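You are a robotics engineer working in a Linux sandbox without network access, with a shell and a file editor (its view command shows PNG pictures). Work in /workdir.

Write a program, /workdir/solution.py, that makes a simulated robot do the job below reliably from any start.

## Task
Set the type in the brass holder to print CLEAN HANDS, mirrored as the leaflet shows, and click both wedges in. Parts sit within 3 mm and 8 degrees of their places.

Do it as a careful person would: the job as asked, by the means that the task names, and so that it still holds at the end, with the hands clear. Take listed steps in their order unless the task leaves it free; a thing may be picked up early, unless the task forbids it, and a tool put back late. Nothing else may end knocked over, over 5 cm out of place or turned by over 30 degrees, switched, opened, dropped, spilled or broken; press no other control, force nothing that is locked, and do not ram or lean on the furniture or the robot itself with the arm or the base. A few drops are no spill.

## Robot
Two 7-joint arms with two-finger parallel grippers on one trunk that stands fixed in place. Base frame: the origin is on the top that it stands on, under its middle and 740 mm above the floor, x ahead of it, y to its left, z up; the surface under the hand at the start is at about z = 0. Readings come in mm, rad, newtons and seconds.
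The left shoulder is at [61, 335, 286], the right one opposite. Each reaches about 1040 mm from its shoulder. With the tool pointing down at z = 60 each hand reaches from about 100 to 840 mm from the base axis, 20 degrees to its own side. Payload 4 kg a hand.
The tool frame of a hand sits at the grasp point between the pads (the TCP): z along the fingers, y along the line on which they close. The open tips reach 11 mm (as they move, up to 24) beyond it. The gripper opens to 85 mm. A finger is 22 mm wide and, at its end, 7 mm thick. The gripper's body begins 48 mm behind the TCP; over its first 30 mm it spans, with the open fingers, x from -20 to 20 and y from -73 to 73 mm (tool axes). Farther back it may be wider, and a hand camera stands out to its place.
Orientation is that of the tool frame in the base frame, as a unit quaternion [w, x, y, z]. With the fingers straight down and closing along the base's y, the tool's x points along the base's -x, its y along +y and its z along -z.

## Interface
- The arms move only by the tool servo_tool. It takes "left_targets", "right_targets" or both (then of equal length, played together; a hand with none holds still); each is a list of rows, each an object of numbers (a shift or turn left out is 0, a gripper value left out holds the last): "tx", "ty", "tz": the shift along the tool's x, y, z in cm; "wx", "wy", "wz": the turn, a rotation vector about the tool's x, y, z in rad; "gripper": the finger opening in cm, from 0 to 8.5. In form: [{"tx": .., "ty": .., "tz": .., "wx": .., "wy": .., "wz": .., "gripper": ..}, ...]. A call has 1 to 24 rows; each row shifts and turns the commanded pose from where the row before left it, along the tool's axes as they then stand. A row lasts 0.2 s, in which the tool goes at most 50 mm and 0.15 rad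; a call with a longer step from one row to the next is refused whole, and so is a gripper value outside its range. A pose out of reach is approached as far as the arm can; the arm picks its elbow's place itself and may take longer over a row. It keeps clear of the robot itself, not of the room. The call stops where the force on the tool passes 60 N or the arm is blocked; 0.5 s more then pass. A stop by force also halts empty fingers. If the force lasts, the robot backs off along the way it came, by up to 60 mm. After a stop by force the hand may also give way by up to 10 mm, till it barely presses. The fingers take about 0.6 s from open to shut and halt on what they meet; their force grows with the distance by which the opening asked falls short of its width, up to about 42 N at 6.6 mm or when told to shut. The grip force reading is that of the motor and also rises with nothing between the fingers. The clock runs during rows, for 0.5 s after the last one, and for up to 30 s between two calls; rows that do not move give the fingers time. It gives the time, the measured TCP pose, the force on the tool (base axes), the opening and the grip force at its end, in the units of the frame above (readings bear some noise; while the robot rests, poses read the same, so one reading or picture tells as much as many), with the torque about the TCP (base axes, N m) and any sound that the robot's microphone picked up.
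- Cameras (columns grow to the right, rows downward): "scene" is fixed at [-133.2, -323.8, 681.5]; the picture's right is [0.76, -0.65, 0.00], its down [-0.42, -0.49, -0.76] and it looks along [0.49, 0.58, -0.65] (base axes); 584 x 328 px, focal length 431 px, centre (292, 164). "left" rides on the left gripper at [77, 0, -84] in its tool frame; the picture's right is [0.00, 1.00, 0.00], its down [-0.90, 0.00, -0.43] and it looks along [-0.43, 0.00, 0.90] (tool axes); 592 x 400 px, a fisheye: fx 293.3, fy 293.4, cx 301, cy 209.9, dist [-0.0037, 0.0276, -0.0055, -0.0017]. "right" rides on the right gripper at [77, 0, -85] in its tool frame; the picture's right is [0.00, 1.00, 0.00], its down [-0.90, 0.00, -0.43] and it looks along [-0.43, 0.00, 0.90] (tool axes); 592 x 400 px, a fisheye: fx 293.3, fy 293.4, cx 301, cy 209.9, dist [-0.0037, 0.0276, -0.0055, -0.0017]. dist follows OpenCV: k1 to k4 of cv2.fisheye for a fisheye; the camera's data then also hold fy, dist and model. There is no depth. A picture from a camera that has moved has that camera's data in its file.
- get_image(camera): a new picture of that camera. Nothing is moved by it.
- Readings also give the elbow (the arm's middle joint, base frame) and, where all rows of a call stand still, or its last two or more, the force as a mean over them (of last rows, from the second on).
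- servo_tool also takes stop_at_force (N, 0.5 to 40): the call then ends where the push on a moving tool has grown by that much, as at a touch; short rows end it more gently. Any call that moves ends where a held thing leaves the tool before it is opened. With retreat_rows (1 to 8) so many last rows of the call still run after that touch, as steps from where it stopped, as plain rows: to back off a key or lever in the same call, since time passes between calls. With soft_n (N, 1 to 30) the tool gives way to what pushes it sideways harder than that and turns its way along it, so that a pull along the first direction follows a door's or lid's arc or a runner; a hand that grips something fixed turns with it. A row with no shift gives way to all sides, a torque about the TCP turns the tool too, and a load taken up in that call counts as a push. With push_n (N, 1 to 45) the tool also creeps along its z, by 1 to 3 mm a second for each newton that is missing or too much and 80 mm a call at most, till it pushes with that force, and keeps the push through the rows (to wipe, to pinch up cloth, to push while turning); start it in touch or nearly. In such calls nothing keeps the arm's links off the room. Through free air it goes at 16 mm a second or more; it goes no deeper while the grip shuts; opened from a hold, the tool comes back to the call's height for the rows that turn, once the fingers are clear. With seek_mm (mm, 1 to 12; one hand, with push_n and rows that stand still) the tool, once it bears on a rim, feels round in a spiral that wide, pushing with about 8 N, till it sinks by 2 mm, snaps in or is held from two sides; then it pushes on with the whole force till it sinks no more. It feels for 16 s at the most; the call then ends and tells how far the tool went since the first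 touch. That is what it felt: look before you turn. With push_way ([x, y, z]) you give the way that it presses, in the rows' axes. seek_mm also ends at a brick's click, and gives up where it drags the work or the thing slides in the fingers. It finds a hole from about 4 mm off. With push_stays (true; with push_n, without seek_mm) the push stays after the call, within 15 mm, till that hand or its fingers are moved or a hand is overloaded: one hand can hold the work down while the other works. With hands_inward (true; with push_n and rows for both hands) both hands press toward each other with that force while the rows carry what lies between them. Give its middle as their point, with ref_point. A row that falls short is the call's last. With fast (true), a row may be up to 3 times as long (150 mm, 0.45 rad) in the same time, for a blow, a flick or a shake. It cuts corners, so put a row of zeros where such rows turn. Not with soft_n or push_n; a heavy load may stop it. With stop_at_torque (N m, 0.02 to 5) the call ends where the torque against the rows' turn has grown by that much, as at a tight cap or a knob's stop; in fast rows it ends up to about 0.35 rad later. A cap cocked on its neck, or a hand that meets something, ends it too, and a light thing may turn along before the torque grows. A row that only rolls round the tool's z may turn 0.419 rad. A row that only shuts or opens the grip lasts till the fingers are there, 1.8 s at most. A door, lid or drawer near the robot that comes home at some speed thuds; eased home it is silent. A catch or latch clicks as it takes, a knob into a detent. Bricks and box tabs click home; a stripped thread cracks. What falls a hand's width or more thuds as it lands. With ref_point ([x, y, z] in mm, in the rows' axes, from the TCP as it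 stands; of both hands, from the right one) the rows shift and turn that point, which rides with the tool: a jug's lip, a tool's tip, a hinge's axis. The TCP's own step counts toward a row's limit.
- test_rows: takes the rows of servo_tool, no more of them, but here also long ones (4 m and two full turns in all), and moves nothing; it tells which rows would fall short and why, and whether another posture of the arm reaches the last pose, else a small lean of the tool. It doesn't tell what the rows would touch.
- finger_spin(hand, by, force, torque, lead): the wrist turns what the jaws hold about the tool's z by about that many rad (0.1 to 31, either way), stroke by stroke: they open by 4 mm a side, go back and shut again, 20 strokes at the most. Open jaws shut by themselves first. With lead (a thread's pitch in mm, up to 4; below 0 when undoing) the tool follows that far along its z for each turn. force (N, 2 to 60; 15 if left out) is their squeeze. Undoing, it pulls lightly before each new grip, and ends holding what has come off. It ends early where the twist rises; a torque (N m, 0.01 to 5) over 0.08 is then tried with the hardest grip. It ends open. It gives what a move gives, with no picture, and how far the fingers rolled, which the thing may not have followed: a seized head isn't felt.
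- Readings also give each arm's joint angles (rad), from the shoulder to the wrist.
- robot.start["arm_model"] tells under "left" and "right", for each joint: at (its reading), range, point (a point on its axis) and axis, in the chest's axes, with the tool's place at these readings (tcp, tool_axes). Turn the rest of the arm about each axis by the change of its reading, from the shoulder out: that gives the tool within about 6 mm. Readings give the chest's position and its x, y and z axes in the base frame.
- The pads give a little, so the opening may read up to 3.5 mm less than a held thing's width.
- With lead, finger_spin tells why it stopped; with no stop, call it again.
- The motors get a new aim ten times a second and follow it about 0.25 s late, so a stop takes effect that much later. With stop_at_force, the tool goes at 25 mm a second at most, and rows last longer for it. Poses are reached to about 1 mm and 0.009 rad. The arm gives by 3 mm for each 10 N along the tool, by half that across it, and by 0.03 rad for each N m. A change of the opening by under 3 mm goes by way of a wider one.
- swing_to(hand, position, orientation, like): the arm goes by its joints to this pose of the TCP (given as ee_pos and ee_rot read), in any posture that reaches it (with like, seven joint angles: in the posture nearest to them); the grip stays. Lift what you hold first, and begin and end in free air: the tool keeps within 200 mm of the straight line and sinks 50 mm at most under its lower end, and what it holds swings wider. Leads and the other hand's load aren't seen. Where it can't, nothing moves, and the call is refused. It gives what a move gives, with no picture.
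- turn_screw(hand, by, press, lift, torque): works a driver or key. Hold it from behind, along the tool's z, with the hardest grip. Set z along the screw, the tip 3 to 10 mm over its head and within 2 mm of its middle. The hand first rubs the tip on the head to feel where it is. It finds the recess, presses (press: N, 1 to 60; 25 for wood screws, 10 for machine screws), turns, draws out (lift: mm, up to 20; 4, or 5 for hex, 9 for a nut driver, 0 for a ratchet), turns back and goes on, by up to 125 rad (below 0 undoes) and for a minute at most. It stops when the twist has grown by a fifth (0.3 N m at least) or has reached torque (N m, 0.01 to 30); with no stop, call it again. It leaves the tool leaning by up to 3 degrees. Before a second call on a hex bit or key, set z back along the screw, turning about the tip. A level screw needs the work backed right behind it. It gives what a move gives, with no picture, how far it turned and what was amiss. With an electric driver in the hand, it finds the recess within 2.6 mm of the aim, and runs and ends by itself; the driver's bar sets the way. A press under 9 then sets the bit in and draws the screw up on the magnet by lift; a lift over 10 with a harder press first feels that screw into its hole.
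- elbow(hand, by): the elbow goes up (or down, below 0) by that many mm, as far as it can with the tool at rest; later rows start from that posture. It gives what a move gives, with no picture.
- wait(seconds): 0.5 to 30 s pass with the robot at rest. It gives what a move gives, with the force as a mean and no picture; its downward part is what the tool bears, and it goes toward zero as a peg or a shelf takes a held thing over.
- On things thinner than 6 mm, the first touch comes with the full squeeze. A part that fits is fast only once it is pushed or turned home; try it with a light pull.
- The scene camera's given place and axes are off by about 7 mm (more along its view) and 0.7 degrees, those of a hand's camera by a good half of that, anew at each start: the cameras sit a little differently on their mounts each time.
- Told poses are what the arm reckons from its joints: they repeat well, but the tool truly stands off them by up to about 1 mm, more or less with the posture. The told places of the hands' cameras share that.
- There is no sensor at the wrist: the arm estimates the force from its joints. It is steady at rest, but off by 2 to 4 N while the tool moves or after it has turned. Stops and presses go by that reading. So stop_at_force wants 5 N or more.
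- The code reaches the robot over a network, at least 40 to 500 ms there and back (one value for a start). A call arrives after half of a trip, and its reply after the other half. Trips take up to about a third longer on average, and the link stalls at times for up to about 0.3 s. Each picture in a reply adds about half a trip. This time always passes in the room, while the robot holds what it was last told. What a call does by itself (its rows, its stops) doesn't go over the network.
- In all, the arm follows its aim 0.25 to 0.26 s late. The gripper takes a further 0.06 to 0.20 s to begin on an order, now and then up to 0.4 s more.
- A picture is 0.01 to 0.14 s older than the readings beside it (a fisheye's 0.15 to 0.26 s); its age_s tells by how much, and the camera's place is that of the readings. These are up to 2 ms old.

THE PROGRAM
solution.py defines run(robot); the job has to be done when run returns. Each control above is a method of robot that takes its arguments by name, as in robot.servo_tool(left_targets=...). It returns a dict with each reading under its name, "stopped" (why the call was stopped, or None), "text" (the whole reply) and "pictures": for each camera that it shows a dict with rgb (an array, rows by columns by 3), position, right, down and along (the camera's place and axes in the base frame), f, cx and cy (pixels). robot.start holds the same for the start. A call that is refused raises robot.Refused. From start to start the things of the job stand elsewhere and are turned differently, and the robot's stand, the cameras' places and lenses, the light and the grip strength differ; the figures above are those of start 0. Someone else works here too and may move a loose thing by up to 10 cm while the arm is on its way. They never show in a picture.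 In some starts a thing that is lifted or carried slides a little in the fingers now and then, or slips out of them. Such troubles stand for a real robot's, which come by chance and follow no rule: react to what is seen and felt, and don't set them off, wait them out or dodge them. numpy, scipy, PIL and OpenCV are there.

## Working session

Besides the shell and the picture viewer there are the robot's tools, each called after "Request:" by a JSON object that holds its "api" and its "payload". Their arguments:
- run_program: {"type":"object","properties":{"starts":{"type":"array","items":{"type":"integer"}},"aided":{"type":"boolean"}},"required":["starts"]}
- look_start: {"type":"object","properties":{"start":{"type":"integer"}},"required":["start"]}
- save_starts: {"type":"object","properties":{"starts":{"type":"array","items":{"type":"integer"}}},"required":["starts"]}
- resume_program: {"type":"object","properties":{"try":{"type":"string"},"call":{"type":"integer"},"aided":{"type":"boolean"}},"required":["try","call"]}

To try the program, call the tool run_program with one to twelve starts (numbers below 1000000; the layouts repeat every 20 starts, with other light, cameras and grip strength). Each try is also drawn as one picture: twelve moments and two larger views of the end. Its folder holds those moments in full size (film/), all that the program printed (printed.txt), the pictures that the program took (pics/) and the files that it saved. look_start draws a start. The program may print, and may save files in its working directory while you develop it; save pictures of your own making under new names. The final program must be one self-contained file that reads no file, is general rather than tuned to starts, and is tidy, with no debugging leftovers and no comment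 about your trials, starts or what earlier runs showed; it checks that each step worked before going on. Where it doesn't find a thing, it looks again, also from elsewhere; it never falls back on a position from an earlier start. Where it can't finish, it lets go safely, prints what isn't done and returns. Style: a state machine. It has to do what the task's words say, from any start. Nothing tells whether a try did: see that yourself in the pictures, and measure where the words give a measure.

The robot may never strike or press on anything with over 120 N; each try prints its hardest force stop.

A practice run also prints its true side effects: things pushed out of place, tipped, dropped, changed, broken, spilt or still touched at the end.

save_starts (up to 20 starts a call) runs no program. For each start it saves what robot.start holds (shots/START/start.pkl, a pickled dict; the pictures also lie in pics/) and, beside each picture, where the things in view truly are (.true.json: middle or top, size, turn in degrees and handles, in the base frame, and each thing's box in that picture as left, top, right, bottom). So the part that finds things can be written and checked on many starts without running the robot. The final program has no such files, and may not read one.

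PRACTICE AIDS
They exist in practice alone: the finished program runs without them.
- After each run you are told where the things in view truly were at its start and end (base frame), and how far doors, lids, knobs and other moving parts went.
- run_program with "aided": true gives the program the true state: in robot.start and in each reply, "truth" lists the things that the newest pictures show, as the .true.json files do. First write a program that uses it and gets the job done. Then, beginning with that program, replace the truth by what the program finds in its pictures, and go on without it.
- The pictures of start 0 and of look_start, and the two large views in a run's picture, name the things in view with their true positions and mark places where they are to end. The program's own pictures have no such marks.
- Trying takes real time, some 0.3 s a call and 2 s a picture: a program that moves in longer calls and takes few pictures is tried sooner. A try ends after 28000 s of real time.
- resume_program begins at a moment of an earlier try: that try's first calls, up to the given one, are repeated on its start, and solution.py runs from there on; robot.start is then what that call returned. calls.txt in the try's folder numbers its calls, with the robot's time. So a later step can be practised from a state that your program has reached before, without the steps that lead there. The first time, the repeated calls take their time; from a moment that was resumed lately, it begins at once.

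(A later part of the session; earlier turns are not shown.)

```bash
cd /workdir; python3 -c "
import json,pickle
seen=set()
for s in range(20):
    for c in ['scene','right','left']:
        d=json.load(open(f'shots/{s}/pics/000_{c}.true.json'))
        for t in d['things']:
            if 'type block' not in t['name'] and 'wedge' not in t['name'] and (s,t['name']) not in seen:
                seen.add((s,t['name'])); print(s,c,t)
for s in range(20):
    d=pickle.load(open(f'shots/{s}/start.pkl','rb'))
    print(s,d['left_ee_pos'],d['left_ee_rot'],d['right_ee_pos'],d['right_ee_rot'],d['chest position'],d['arm_model']['left']['point'][0],d['arm_model']['right']['point'][0], [ (round(d['pictures'][c]['f']),d['pictures'][c]['rgb'].shape) for c in ('left','right')])
"

```

```text
2 scene {'name': 'stamp leaflet', 'centre': [650.0, 109.0, 133.0], 'size': [420.0, 193.0, 265.0], 'yaw': -90.0, 'tilt': 0, 'foot_top_z': [0.0, 265.0], 'box': [301, 16, 468, 180]}
3 scene {'name': 'stamp leaflet', 'centre': [639.0, 34.0, 133.0], 'size': [420.0, 193.0, 265.0], 'yaw': -90.0, 'tilt': 0, 'foot_top_z': [0.0, 265.0], 'box': [216, 0, 374, 79]}
4 scene {'name': 'green work mat', 'centre': [309.0, 84.0, 3.0], 'size': [800.0, 340.0, 6.0], 'yaw': -90.0, 'tilt': 0, 'foot_top_z': [0.0, 6.0], 'box': [207, 102, 417, 303]}
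5 scene {'name': 'green work mat', 'centre': [359.0, 134.0, 3.0], 'size': [800.0, 340.0, 6.0], 'yaw': -90.0, 'tilt': 0, 'foot_top_z': [0.0, 6.0], 'box': [160, 70, 440, 324]}
7 scene {'name': 'stamp leaflet', 'centre': [598.0, 88.0, 133.0], 'size': [420.0, 193.0, 265.0], 'yaw': -90.0, 'tilt': 0, 'foot_top_z': [0.0, 265.0], 'box': [175, 0, 343, 102]}
8 scene {'name': 'green work mat', 'centre': [359.0, 84.0, 3.0], 'size': [800.0, 340.0, 6.0], 'yaw': -90.0, 'tilt': 0, 'foot_top_z': [0.0, 6.0], 'box': [124, 98, 458, 316]}
9 scene {'name': 'green work mat', 'centre': [359.0, -16.0, 3.0], 'size': [800.0, 340.0, 6.0], 'yaw': -90.0, 'tilt': 0, 'foot_top_z': [0.0, 6.0], 'box': [122, 101, 497, 264]}
10 scene {'name': 'stamp leaflet', 'centre': [595.0, -13.0, 133.0], 'size': [420.0, 193.0, 265.0], 'yaw': -92.0, 'tilt': 0, 'foot_top_z': [0.0, 265.0], 'box': [22, 0, 242, 199]}
11 scene {'name': 'green work mat', 'centre': [359.0, 34.0, 3.0], 'size': [800.0, 340.0, 6.0], 'yaw': -90.0, 'tilt': 0, 'foot_top_z': [0.0, 6.0], 'box': [200, 51, 475, 305]}
12 scene {'name': 'stamp leaflet', 'centre': [599.0, -8.0, 133.0], 'size': [420.0, 193.0, 265.0], 'yaw': -91.0, 'tilt': 0, 'foot_top_z': [0.0, 265.0], 'box': [43, 3, 224, 204]}
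13 scene {'name': 'brass type holder', 'centre': [304.0, 134.0, 14.0], 'size': [132.0, 78.0, 16.0], 'yaw': -90.0, 'tilt': 0, 'foot_top_z': [6.0, 22.0], 'box': [265, 145, 318, 178]}
14 scene {'name': 'stamp leaflet', 'centre': [589.0, 34.0, 133.0], 'size': [420.0, 193.0, 265.0], 'yaw': -90.0, 'tilt': 0, 'foot_top_z': [0.0, 265.0], 'box': [337, 14, 506, 220]}
15 scene {'name': 'stamp leaflet', 'centre': [595.0, -6.0, 133.0], 'size': [420.0, 193.0, 265.0], 'yaw': -90.0, 'tilt': 0, 'foot_top_z': [0.0, 265.0], 'box': [62, 18, 282, 217]}
17 scene {'name': 'green work mat', 'centre': [359.0, 34.0, 3.0], 'size': [800.0, 340.0, 6.0], 'yaw': -90.0, 'tilt': 0, 'foot_top_z': [0.0, 6.0], 'box': [123, 80, 488, 328]}
0 [434.4, 483.1, 256.3] [0.0, 0.0, 1.0, 0.001] [375.5, -11.7, 334.2] [0.0, -0.001, 1.0, 0.001] [0.1, -0.0, 285.7] [60.0, 330.0, -128.3] [60.0, -330.0, -128.3] [(293, (400, 592, 3)), (293, (400, 592, 3))]
1 [479.5, 256.0, 265.3] [0.001, 0.0, 1.0, 0.0] [451.5, -86.1, 294.4] [-0.001, 0.001, 1.0, 0.0] [0.0, -0.1, 285.8] [60.0, 330.0, -128.3] [60.0, -330.0, -128.3] [(293, (400, 592, 3)), (293, (400, 592, 3))]
2 [478.2, 258.6, 252.2] [0.0, 0.0, 1.0, 0.0] [432.3, -157.1, 303.4] [-0.001, 0.001, 1.0, 0.0] [-0.0, 0.0, 285.7] [60.0, 330.0, -128.3] [60.0, -330.0, -128.3] [(293, (400, 592, 3)), (293, (400, 592, 3))]
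3 [363.0, 97.9, 345.9] [0.0, 0.0, 1.0, 0.0] [502.5, -205.0, 244.5] [0.0, -0.001, 1.0, 0.0] [0.2, 0.1, 285.8] [60.0, 330.0, -128.3] [60.0, -330.0, -128.3] [(293, (400, 592, 3)), (293, (400, 592, 3))]
4 [435.8, 507.4, 298.7] [0.0, 0.0, 1.0, 0.0] [376.1, 2.2, 262.6] [0.0, 0.0, 1.0, 0.0] [0.1, 0.1, 285.8] [60.0, 330.0, -128.3] [60.0, -330.0, -128.3] [(293, (400, 592, 3)), (293, (400, 592, 3))]
5 [424.5, 177.9, 300.1] [0.0, 0.0, 1.0, 0.001] [399.2, -228.9, 282.7] [0.001, 0.0, 1.0, 0.0] [-0.2, 0.1, 285.8] [60.0, 330.0, -128.3] [60.0, -330.0, -128.3] [(293, (400, 592, 3)), (293, (400, 592, 3))]
6 [421.1, 183.3, 339.7] [0.001, 0.0, 1.0, 0.0] [429.5, -163.8, 269.2] [0.0, 0.0, 1.0, -0.001] [0.0, 0.0, 285.6] [60.0, 330.0, -128.3] [60.0, -330.0, -128.3] [(293, (400, 592, 3)), (293, (400, 592, 3))]
7 [452.0, 84.5, 287.4] [0.0, 0.0, 1.0, 0.0] [479.1, -257.3, 267.6] [0.0, 0.0, 1.0, 0.0] [-0.1, -0.1, 285.8] [60.0, 330.0, -128.3] [60.0, -330.0, -128.3] [(293, (400, 592, 3)), (293, (400, 592, 3))]
8 [418.8, 191.4, 268.4] [0.001, 0.001, 1.0, 0.001] [426.9, -170.3, 301.5] [0.0, 0.0, 1.0, 0.0] [-0.0, 0.1, 285.9] [60.0, 330.0, -128.3] [60.0, -330.0, -128.3] [(293, (400, 592, 3)), (293, (400, 592, 3))]
9 [397.3, 232.5, 334.3] [0.0, -0.001, 1.0, 0.0] [433.8, -151.6, 249.8] [0.0, 0.0, 1.0, 0.0] [-0.1, -0.1, 285.7] [60.0, 330.0, -128.3] [60.0, -330.0, -128.3] [(293, (400, 592, 3)), (293, (400, 592, 3))]
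10 [482.4, 248.8, 257.7] [0.0, 0.001, 1.0, 0.0] [452.8, -78.7, 318.5] [0.0, -0.001, 1.0, 0.0] [-0.0, -0.0, 285.7] [60.0, 330.0, -128.3] [60.0, -330.0, -128.3] [(293, (400, 592, 3)), (293, (400, 592, 3))]
11 [417.5, 193.2, 273.2] [0.0, 0.0, 1.0, 0.0] [433.5, -153.8, 344.0] [0.0, 0.0, 1.0, 0.0] [0.2, -0.0, 285.7] [60.0, 330.0, -128.3] [60.0, -330.0, -128.3] [(293, (400, 592, 3)), (293, (400, 592, 3))]
12 [437.6, 141.4, 314.5] [0.0, -0.001, 1.0, 0.0] [500.4, -211.5, 279.7] [0.0, 0.0, 1.0, 0.0] [0.0, 0.1, 285.7] [60.0, 330.0, -128.3] [60.0, -330.0, -128.3] [(293, (400, 592, 3)), (293, (400, 592, 3))]
13 [475.8, 410.5, 270.7] [-0.001, -0.001, 1.0, -0.001] [375.7, -24.0, 279.7] [0.0, 0.0, 1.0, 0.0] [0.1, -0.0, 285.9] [60.0, 330.0, -128.3] [60.0, -330.0, -128.3] [(293, (400, 592, 3)), (293, (400, 592, 3))]
14 [429.3, 164.8, 319.7] [0.0, 0.0, 1.0, 0.0] [454.9, -296.7, 262.2] [0.001, -0.002, 1.0, -0.001] [-0.1, -0.2, 285.7] [60.0, 330.0, -128.3] [60.0, -330.0, -128.3] [(293, (400, 592, 3)), (293, (400, 592, 3))]
15 [454.3, 67.3, 269.7] [0.0, 0.0, 1.0, 0.0] [367.7, -276.2, 328.3] [0.0, 0.0, 1.0, 0.0] [-0.0, 0.0, 285.8] [60.0, 330.0, -128.3] [60.0, -330.0, -128.3] [(293, (400, 592, 3)), (293, (400, 592, 3))]
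16 [425.0, 174.9, 326.6] [0.0, -0.001, 1.0, 0.0] [491.4, -230.9, 288.1] [0.0, -0.002, 1.0, 0.0] [0.1, 0.1, 285.8] [60.0, 330.0, -128.3] [60.0, -330.0, -128.3] [(293, (400, 592, 3)), (293, (400, 592, 3))]
17 [419.5, 188.7, 291.7] [0.001, 0.0, 1.0, 0.0] [412.8, -202.8, 351.1] [0.001, 0.0, 1.0, 0.001] [-0.0, -0.1, 285.7] [60.0, 330.0, -128.3] [60.0, -330.0, -128.3] [(293, (400, 592, 3)), (293, (400, 592, 3))]
18 [442.8, 125.0, 263.4] [0.0, 0.0, 1.0, 0.0] [426.4, -172.4, 299.7] [0.0, 0.0, 1.0, 0.0] [-0.0, -0.1, 285.8] [60.0, 330.0, -128.3] [60.0, -330.0, -128.3] [(293, (400, 592, 3)), (293, (400, 592, 3))]
19 [425.4, 175.2, 299.7] [0.0, 0.0, 1.0, 0.0] [437.4, -140.7, 286.7] [-0.001, 0.001, 1.0, 0.0] [0.1, 0.0, 285.5] [60.0, 330.0, -128.3] [60.0, -330.0, -128.3] [(293, (400, 592, 3)), (293, (400, 592, 3))]
```

```bash
cd /workdir; python3 -c "
import cv2, numpy as np
ims=[cv2.resize(cv2.imread(f'runs/002_start13/pics/000_{c}.png'),None,fx=2,fy=2,interpolation=cv2.INTER_CUBIC) for c in ('scene','right')]
cv2.imwrite('/tmp/a.png',np.vstack([np.pad(ims[0],((0,0),(0,16),(0,0))),ims[1]]))
"
```

```text
(no output)
```

View /tmp/a.png

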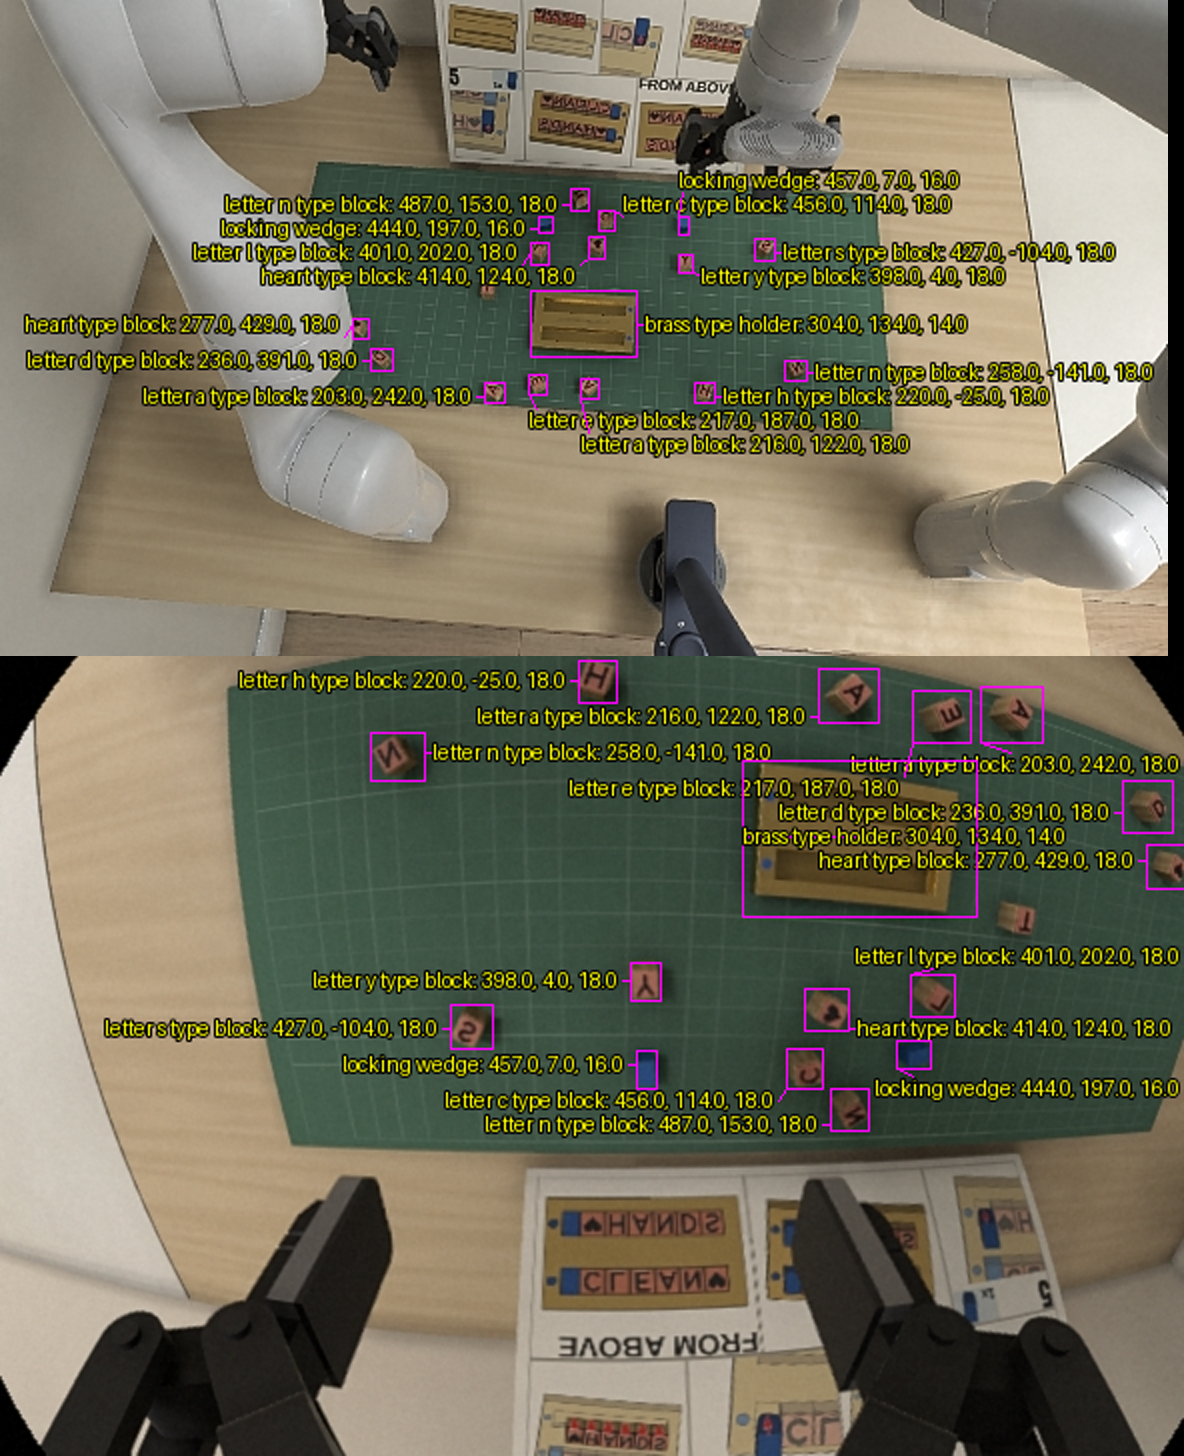

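```bash
mkdir -p /workdir/dev; cd /workdir; cat > dev/base.py <<'EOF'
import numpy as np, cv2, pickle, time, os
from scipy.spatial.transform import Rotation as Rot
def q2R(q): return Rot.from_quat([q[1],q[2],q[3],q[0]]).as_matrix()
def R2q(R):
    q=Rot.from_matrix(R).as_quat(); return [float(q[3]),float(q[0]),float(q[1]),float(q[2])]
DOWN=np.diag([-1.,1,-1])
def Rz(a): return Rot.from_euler('z',a,degrees=True).as_matrix()
def Ry(a): return Rot.from_euler('y',a,degrees=True).as_matrix()
def down(yaw=0,pitch=0): return Rz(yaw)@DOWN@Ry(pitch)
class Bot:
    def __init__(s,robot):
        s.r=robot; s.last=dict(robot.start); s.n=0; s.log=[]
    def upd(s,rep,tag=''):
        s.last.update(rep); return rep
    def pose(s,h): return np.array(s.last[h+'_ee_pos'],float),q2R(s.last[h+'_ee_rot'])
    def rows(s,p0,R0,p1,R1,step=45,rstep=0.14,grip=None):
        rv=Rot.from_matrix(R0.T@R1).as_rotvec(); d=np.array(p1,float)-p0
        n=int(max(1,np.ceil(np.linalg.norm(d)/step),np.ceil(np.linalg.norm(rv)/rstep)))
        out=[];R=R0
        for i in range(n):
            t=R.T@d/n/10; w=rv/n
            row=dict(tx=t[0],ty=t[1],tz=t[2],wx=w[0],wy=w[1],wz=w[2])
            if grip is not None: row['gripper']=grip/10
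            out.append({k:float(v) for k,v in row.items()}); R=R@Rot.from_rotvec(w).as_matrix()
        return out
    def move(s,h,p,R=None,grip=None,step=45,still=0,**kw):
        p0,R0=s.pose(h)
        if R is None: R=R0
        rows=s.rows(p0,R0,p,R,step=step,grip=grip)+[{'tx':0.0}]*still
        t=time.time()
        for i in range(0,len(rows),24):
            rep=s.upd(s.r.servo_tool(**{h+'_targets':rows[i:i+24]},**kw))
            if rep['stopped']: break
        p1,R1=s.pose(h)
        print('move',h,np.round(p,1),'err',np.round(p1-p,2),np.round(Rot.from_matrix(R1@R.T).as_rotvec(),4),'stop',rep['stopped'],'F',rep.get(h+'_wrist_force'),'w',rep.get(h+'_width'),rep.get(h+'_grasp_force'),'pics',list(rep.get('pictures',{})),'real',round(time.time()-t,1),'t',rep['time'],'j',rep.get(h+'_joint angles'))
        return rep
    def shot(s,cam,tag=''):
        t=time.time()
        rep=s.r.get_image(camera=cam); s.upd(rep)
        d=dict(s.last); d['pic']=rep['pictures'][cam]; d.pop('pictures',None); d['cam']=cam; d['tag']=tag
        pickle.dump(d,open(f'shot_{s.n:03d}.pkl','wb')); s.n+=1
        print('shot',s.n-1,cam,tag,round(time.time()-t,1))
        return d['pic']
EOF
cat > dev/e1.py <<'EOF'
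def run(robot):
    print(os.getcwd(), os.path.exists('/workdir/dev/base.py'), [m for m in dir(robot) if not m.startswith('_')])
    b=Bot(robot)
    print(robot.start.get('truth'))
    rep=b.move('right',[350,-350,300],down(0))
    print(rep['text']); print({k:v for k,v in rep.items() if k not in('text','pictures','truth')})
    rep=b.move('left',[400,134,250],down(0))
    r=robot.get_image(camera='left'); print(r['text']); print(list(r))
    b.shot('left','over')
    for y,z in ((250,200),(134,200),(20,200),(20,110),(134,110),(250,110)):
        b.move('left',[520 if z>150 else 490,y,z],down(0,-35),still=1)
        b.shot('left','leaflet')
    b.move('left',[400,134,120],down(0))
    for yaw in (0,45,90,0,-45,-90):
        R=down(yaw)
        b.move('left',np.array([304,134,60])-R[:,0]*40,R,still=1)
        print(b.last.get('truth'))
        b.shot('left','holder')
    b.move('left',[400,134,200],down(0))
    print(robot.test_rows(left_targets=[dict(tx=30,tz=18)])['text'])
EOF
cat dev/base.py dev/e1.py > solution.py
```

```text
(no output)
```

Request:
{"api": "run_program", "payload": {"starts": [0], "aided": true}}

```text
start 0: the program ran to its end; ended at 40 s after 31 calls; force stops 0; side effects: none; picture: runs/003_start0/film.png
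truly, at the start (base frame, mm): heart type block middle [499.0, -5.0, 18.0], turned -143.0 degrees; letter n type block middle [232.0, 100.0, 18.0], turned 33.0 degrees; letter a type block middle [392.0, 265.0, 18.0], turned -63.0 degrees; letter e type block middle [411.0, 376.0, 18.0], turned -57.0 degrees; letter l type block middle [368.0, 157.0, 18.0], turned -53.0 degrees; letter c type block middle [228.0, 399.0, 18.0], turned -32.0 degrees; letter s type block middle [234.0, 189.0, 18.0], turned -53.0 degrees; letter d type block middle [170.0, 182.0, 12.0], turned -170.0 degrees; letter n type block middle [419.0, -85.0, 18.0], turned 162.0 degrees; letter a type block middle [416.0, 57.0, 18.0], turned -128.0 degrees; letter h type block middle [173.0, 50.0, 12.0], turned -86.0 degrees; heart type block middle [170.0, 6.0, 9.0], turned 101.0 degrees; locking wedge middle [459.0, 197.0, 16.0], turned -132.0 degrees; locking wedge middle [255.0, -83.0, 16.0], turned 134.0 degrees; letter y type block middle [398.0, 4.0, 18.0], turned -87.0 degrees; letter t type block middle [341.0, 264.0, 18.0], turned -90.0 degrees
truly, at the end (base frame, mm): heart type block middle [499.0, -5.0, 18.0], turned -143.0 degrees; letter n type block middle [232.0, 100.0, 18.0], turned 33.0 degrees; letter a type block middle [392.0, 265.0, 18.0], turned -63.0 degrees; letter e type block middle [411.0, 376.0, 18.0], turned -57.0 degrees; letter l type block middle [368.0, 157.0, 18.0], turned -53.0 degrees; letter c type block middle [228.0, 399.0, 18.0], turned -32.0 degrees; letter s type block middle [234.0, 189.0, 18.0], turned -53.0 degrees; letter d type block middle [170.0, 182.0, 12.0], turned -170.0 degrees; letter n type block middle [419.0, -85.0, 18.0], turned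 162.0 degrees; letter a type block middle [416.0, 57.0, 18.0], turned -128.0 degrees; letter h type block middle [173.0, 50.0, 12.0], turned -86.0 degrees; heart type block middle [170.0, 6.0, 9.0], turned 101.0 degrees; locking wedge middle [459.0, 197.0, 16.0], turned -132.0 degrees; locking wedge middle [255.0, -83.0, 16.0], turned 134.0 degrees; green work mat middle [359.0, 134.0, 3.0], turned -90.0 degrees; brass type holder middle [304.0, 134.0, 14.0], turned -90.0 degrees
33.0, 'tilt': 0, 'foot_top_z': [6.0, 30.0]}, {'name': 'letter a type block', 'centre': [392.0, 265.0, 18.0], 'size': [16.0, 18.0, 24.0], 'yaw': -63.0, 'tilt': 0, 'foot_top_z': [6.0, 30.0]}, {'name': 'letter e type block', 'centre': [411.0, 376.0, 18.0], 'size': [16.0, 18.0, 24.0], 'yaw': -57.0, 'tilt': 0, 'foot_top_z': [6.0, 30.0]}, {'name': 'letter l type block', 'centre': [368.0, 157.0, 18.0], 'size': [16.0, 18.0, 24.0], 'yaw': -53.0, 'tilt': 0, 'foot_top_z': [6.0, 30.0]}, {'name': 'letter c type block', 'centre': [228.0, 399.0, 18.0], 'size': [16.0, 18.0, 24.0], 'yaw': -32.0, 'tilt': 0, 'foot_top_z': [6.0, 30.0]}, {'name': 'letter s type block', 'centre': [234.0, 189.0, 18.0], 'size': [16.0, 18.0, 24.0], 'yaw': -53.0, 'tilt': 0, 'foot_top_z': [6.0, 30.0]}, {'name': 'letter d type block', 'centre': [170.0, 182.0, 12.0], 'size': [16.0, 18.0, 24.0], 'yaw': -170.0, 'tilt': 0, 'foot_top_z': [0.0, 24.0]}, {'name': 'letter n type block', 'centre': [419.0, -85.0, 18.0], 'size': [16.0, 18.0, 24.0], 'yaw': 162.0, 'tilt': 0, 'foot_top_z': [6.0, 30.0]}, {'name': 'letter a type block', 'centre': [416.0, 57.0, 18.0], 'size': [16.0, 18.0, 24.0], 'yaw': -128.0, 'tilt': 0, 'foot_top_z': [6.0, 30.0]}, {'name': 'letter h type block', 'centre': [173.0, 50.0, 12.0], 'size': [16.0, 18.0, 24.0], 'yaw': -86.0, 'tilt':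 0, 'foot_top_z': [0.0, 24.0]}, {'name': 'heart type block', 'centre': [170.0, 6.0, 9.0], 'size': [16.0, 18.0, 24.0], 'yaw': 101.0, 'tilt': 90, 'foot_top_z': [0.0, 18.0]}, {'name': 'locking wedge', 'centre': [459.0, 197.0, 16.0], 'size': [12.0, 18.0, 20.0], 'yaw': -132.0, 'tilt': 0, 'foot_top_z': [6.0, 26.0]}, {'name': 'locking wedge', 'centre': [255.0, -83.0, 16.0], 'size': [12.0, 18.0, 20.0], 'yaw': 134.0, 'tilt': 0, 'foot_top_z': [6.0, 26.0]}, {'name': 'brass type holder', 'centre': [304.0, 134.0, 14.0], 'size': [132.0, 78.0, 16.0], 'yaw': -90.0, 'tilt': 0, 'foot_top_z': [6.0, 22.0]}, {'name': 'green work mat', 'centre': [359.0, 134.0, 3.0], 'size': [800.0, 340.0, 6.0], 'yaw': -90.0, 'tilt': 0, 'foot_top_z': [0.0, 6.0]}]
shot 12 left holder 2.3
move left [400 134 200] err [ 0.2 -0.1 -0.3] [0.    0.002 0.006] stop None F [0.1, -0.4, 0.2] w 85.0 0.1 pics [] real 2.8 t 39.6 j [1.382, 1.127, 1.925, 1.873, -1.035, 1.744, -2.527]
left hand would fall short: row 1 (row 1: joint 4 at its end (1 is at the shoulder); short by 100.0 mm and 0.0 rad; no clear posture reaches the last pose from here; it does with the tool turned by [0.0, 0.262, 0.0] rad about the base axes)
```

```bash
cd /workdir; ls runs/003_start0 runs/003_start0/pics | head -70; cut -c1-330 runs/003_start0/printed.txt | head -90
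```

```text
runs/003_start0:
calls.txt
film
film.png
pics
printed.txt
shot_000.pkl
shot_001.pkl
shot_002.pkl
shot_003.pkl
shot_004.pkl
shot_005.pkl
shot_006.pkl
shot_007.pkl
shot_008.pkl
shot_009.pkl
shot_010.pkl
shot_011.pkl
shot_012.pkl
solution.py

runs/003_start0/pics:
000_left.json
000_left.png
000_right.json
000_right.png
000_scene.json
000_scene.png
004_left.json
004_left.png
005_left.json
005_left.png
007_left.json
007_left.png
010_left.json
010_left.png
012_left.json
012_left.png
014_left.json
014_left.png
017_left.json
017_left.png
019_left.json
019_left.png
023_left.json
023_left.png
025_left.json
025_left.png
027_left.json
027_left.png
030_left.json
030_left.png
032_left.json
032_left.png
035_left.json
035_left.png
/workdir/runs/003_start0 True ['Refused', 'start']
[{'name': 'heart type block', 'centre': [499.0, -5.0, 18.0], 'size': [16.0, 18.0, 24.0], 'yaw': -143.0, 'tilt': 0, 'foot_top_z': [6.0, 30.0]}, {'name': 'letter n type block', 'centre': [232.0, 100.0, 18.0], 'size': [16.0, 18.0, 24.0], 'yaw': 33.0, 'tilt': 0, 'foot_top_z': [6.0, 30.0]}, {'name': 'letter a type block', 'centre': [
move right [ 350 -350  300] err [ 0.   0.4 -0.4] [0.004 0.    0.002] stop None F [-0.3, 0.6, 1.3] w 85.0 0.0 pics [] real 3.7 t 4.0 j [1.23, -0.136, 1.192, 1.932, 0.131, 1.264, 3.061]
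time: 4.0
left_ee_pos: [434.4, 483.1, 256.2]
left_ee_rot: [0.0, 0.0, 1.0, 0.001]
left_wrist_force: [-0.4, -0.4, -0.2]
left_moment: [0.29, -0.17, 0.01]
left_width: 85.0
left_grasp_force: 0.0
left_joint angles: [0.176, 0.325, 0.759, 1.719, -0.237, 1.192, -2.498]
left_elbow: [197.0, 313.1, 683.0]
right_ee_pos: [350.0, -349.6, 299.6]
right_ee_rot: [0.0, -0.001, 1.0, 0.002]
right_wrist_force: [-0.3, 0.6, 1.3]
right_moment: [-0.1, -0.08, -0.01]
right_width: 85.0
right_grasp_force: 0.0
right_joint angles: [1.23, -0.136, 1.192, 1.932, 0.131, 1.264, 3.061]
right_elbow: [52.1, -381.9, 703.1]
right joints allow a turn about the tool's z of: [6.109, -1.222]
chest position: [0.1, -0.0, 285.7]
chest axes: [[1.0, 0.0, 0.0], [0.0, 1.0, 0.0], [0.0, 0.0, 1.0]]
{'stopped': None, 'time': 4.0, 'left_ee_pos': [434.4, 483.1, 256.2], 'left_ee_rot': [0.0, 0.0, 1.0, 0.001], 'left_wrist_force': [-0.4, -0.4, -0.2], 'left_moment': [0.29, -0.17, 0.01], 'left_width': 85.0, 'left_grasp_force': 0.0, 'left_joint angles': [0.176, 0.325, 0.759, 1.719, -0.237, 1.192, -2.498], 'left_elbow': [197.0, 313.1
move left [400 134 250] err [0.2 0.2 0.5] [ 0.006 -0.002  0.   ] stop None F [-0.4, 0.6, 0.2] w 85.0 0.1 pics [] real 2.3 t 6.7 j [1.447, 0.532, 1.398, 1.775, -0.539, 1.306, -3.063]
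taken
['stopped', 'text', 'taken', 'truth', 'pictures']
shot 0 left over 1.6
move left [520 250 200] err [-0.8 -0.4 -1. ] [-0.0063  0.0078  0.0001] stop None F [1.2, -2.1, -1.3] w 85.0 0.0 pics [] real 2.0 t 9.8 j [1.206, 0.401, 1.223, 2.253, -1.246, 0.325, -2.145]
shot 1 left leaflet 1.7
move left [520 134 200] err [0.5 0.2 0. ] [-0.0044 -0.0048  0.0007] stop None F [0.4, -2.6, -0.8] w 85.0 0.1 pics [] real 1.6 t 11.8 j [1.525, 0.642, 1.37, 2.117, -1.101, 0.449, -2.625]
shot 2 left leaflet 2.0
move left [520  20 200] err [ 0.   0.2 -1. ] [ 0.0063 -0.0048 -0.0001] stop None F [0.6, -2.1, -2.5] w 85.0 0.0 pics [] real 1.6 t 13.7 j [1.667, 0.934, 1.497, 1.876, -1.058, 0.721, -2.983]
shot 3 left leaflet 1.5
move left [490  20 110] err [-0.5  0.6  0.3] [0.0007 0.0034 0.0044] stop None F [1.0, -1.4, -2.0] w 85.0 0.0 pics [] real 1.5 t 15.7 j [1.658, 0.988, 1.283, 2.028, -1.318, 0.504, -2.827]
shot 4 left leaflet 1.5
move left [490 134 110] err [ 0.4 -1.  -0.5] [-0.0064 -0.0004 -0.0062] stop None F [1.0, -1.8, -1.9] w 85.0 0.1 pics [] real 1.8 t 17.9 j [1.511, 0.934, 1.356, 2.29, -1.794, 0.592, -2.094]
shot 5 left leaflet 2.0
move left [490 250 110] err [0.3 0.1 0.9] [-0.0012 -0.0029  0.0038] stop None F [1.9, -0.9, -2.2] w 85.0 0.1 pics [] real 1.7 t 19.8 j [1.216, 0.935, 1.464, 2.457, -1.939, 0.871, -1.6]
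shot 6 left leaflet 1.6
move left [400 134 120] err [ 0.2  0.8 -0.3] [ 0.01  -0.004  0.004] stop None F [-0.1, -0.1, -0.7] w 85.0 0.1 pics [] real 2.2 t 22.3 j [1.379, 0.904, 1.447, 1.991, -0.969, 1.215, -2.684]
move left [344. 134.  60.] err [-0.9 -0.5  0.2] [ 0.     0.004 -0.008] stop None F [-0.5, 0.4, -0.2] w 85.0 0.0 pics [] real 1.5 t 23.6 j [1.445, 0.946, 1.356, 2.199, -1.129, 1.068, -2.566]
[{'name': 'heart type block', 'centre': [499.0, -5.0, 18.0], 'size': [16.0, 18.0, 24.0], 'yaw': -143.0, 'tilt': 0, 'foot_top_z': [6.0, 30.0]}, {'name': 'letter n type block', 'centre': [232.0, 100.0, 18.0], 'size': [16.0, 18.0, 24.0], 'yaw': 33.0, 'tilt': 0, 'foot_top_z': [6.0, 30.0]}, {'name': 'letter a type block', 'centre': [
shot 7 left holder 2.1
move left [332.3 162.3  60. ] err [0.42 0.22 0.  ] [-0.0034  0.0029  0.0031] stop None F [-0.4, 1.4, 0.5] w 85.0 0.1 pics [] real 2.8 t 26.4 j [1.435, 1.332, 1.765, 2.279, -1.264, 1.564, -3.063]
[{'name': 'heart type block', 'centre': [499.0, -5.0, 18.0], 'size': [16.0, 18.0, 24.0], 'yaw': -143.0, 'tilt': 0, 'foot_top_z': [6.0, 30.0]}, {'name': 'letter n type block', 'centre': [232.0, 100.0, 18.0], 'size': [16.0, 18.0, 24.0], 'yaw': 33.0, 'tilt': 0, 'foot_top_z': [6.0, 30.0]}, {'name': 'letter a type block', 'centre': [
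shot 8 left holder 1.9
move left [304. 174.  60.] err [22.5 -8.8  0.2] [-0.0029  0.     -0.6417] stop None F [0.6, 0.9, 1.0] w 85.0 0.0 pics [] real 1.6 t 28.2 j [1.33, 1.686, 2.108, 2.299, -1.283, 2.047, -3.063]
[{'name': 'heart type block', 'centre': [499.0, -5.0, 18.0], 'size': [16.0, 18.0, 24.0], 'yaw': -143.0, 'tilt': 0, 'foot_top_z': [6.0, 30.0]}, {'name': 'letter n type block', 'centre': [232.0, 100.0, 18.0], 'size': [16.0, 18.0, 24.0], 'yaw': 33.0, 'tilt': 0, 'foot_top_z': [6.0, 30.0]}, {'name': 'letter a type block', 'centre': [
shot 9 left holder 1.7
move left [344. 134.  60.] err [-0.1 -0.6  0.1] [-0.004  0.002  0.006] stop None F [-0.4, 0.8, 1.4] w 85.0 0.2 pics [] real 2.2 t 31.0 j [1.457, 1.438, 1.833, 2.201, -1.309, 1.703, -2.367]
[{'name': 'heart type block', 'centre': [499.0, -5.0, 18.0], 'size': [16.0, 18.0, 24.0], 'yaw': -143.0, 'tilt': 0, 'foot_top_z': [6.0, 30.0]}, {'name': 'letter n type block', 'centre': [232.0, 100.0, 18.0], 'size': [16.0, 18.0, 24.0], 'yaw': 33.0, 'tilt': 0, 'foot_top_z': [6.0, 30.0]}, {'name': 'letter a type block', 'centre': [
shot 10 left holder 2.1
move left [332.3 105.7  60. ] err [0.42 0.98 0.5 ] [-0.0011  0.0026 -0.005 ] stop None F [-1.8, -0.6, -0.6] w 85.0 0.1 pics [] real 2.0 t 33.5 j [1.543, 1.389, 1.78, 2.178, -1.302, 1.637, -1.689]
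[{'name': 'heart type block', 'centre': [499.0, -5.0, 18.0], 'size': [16.0, 18.0, 24.0], 'yaw': -143.0, 'tilt': 0, 'foot_top_z': [6.0, 30.0]}, {'name': 'letter n type block', 'centre': [232.0, 100.0, 18.0], 'size': [16.0, 18.0, 24.0], 'yaw': 33.0, 'tilt': 0, 'foot_top_z': [6.0, 30.0]}, {'name': 'letter a type block', 'centre': [
shot 11 left holder 1.6
move left [304.  94.  60.] err [-0.6 -0.1  0. ] [ 0.0014 -0.0042  0.0028] stop None F [-1.8, -1.6, -0.8] w 85.0 0.1 pics [] real 2.0 t 36.1 j [1.651, 1.325, 1.735, 2.224, -1.278, 1.545, -0.983]
[{'name': 'heart type block', 'centre': [499.0, -5.0, 18.0], 'size': [16.0, 18.0, 24.0], 'yaw': -143.0, 'tilt': 0, 'foot_top_z': [6.0, 30.0]}, {'name': 'letter n type block', 'centre': [232.0, 100.0, 18.0], 'size': [16.0, 18.0, 24.0], 'yaw': 33.0, 'tilt': 0, 'foot_top_z': [6.0, 30.0]}, {'name': 'letter a type block', 'centre': [
shot 12 left holder 2.3
move left [400 134 200] err [ 0.2 -0.1 -0.3] [0.    0.002 0.006] stop None F [0.1, -0.4, 0.2] w 85.0 0.1 pics [] real 2.8 t 39.6 j [1.382, 1.127, 1.925, 1.873, -1.035, 1.744, -2.527]
left hand would fall short: row 1 (row 1: joint 4 at its end (1 is at the shoulder); short by 100.0 mm and 0.0 rad; no clear posture reaches the last pose from here; it does with the tool turned by [0.0, 0.262, 0.0] rad about the base axes)
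```

```bash
cd /workdir; cat > dev/mont.py <<'EOF'
import sys,pickle,cv2,numpy as np
d=sys.argv[1]; ids=[int(a) for a in sys.argv[2].split(',')]; cols=int(sys.argv[3]); sc=float(sys.argv[4]); flip=len(sys.argv)>5
ims=[]
for i in ids:
    s=pickle.load(open(f'{d}/shot_{i:03d}.pkl','rb')); im=s['pic']['rgb'][:,:,::-1]
    if flip: im=im[::-1,::-1]
    im=cv2.resize(im,None,fx=sc,fy=sc,interpolation=cv2.INTER_CUBIC); cv2.putText(im,f"{i} {s.get('tag','')}",(5,20),0,0.6,(0,255,255),2); ims.append(im)
while len(ims)%cols: ims.append(ims[0]*0)
cv2.imwrite('/tmp/a.png',np.vstack([np.hstack(ims[i:i+cols]) for i in range(0,len(ims),cols)]))
EOF
python3 dev/mont.py runs/003_start0 1,3,4,6 2 1.6 flip; cp /tmp/a.png /tmp/b.png; python3 dev/mont.py runs/003_start0 7,8,11,12 2 1.6
```

```text
(no output)
```

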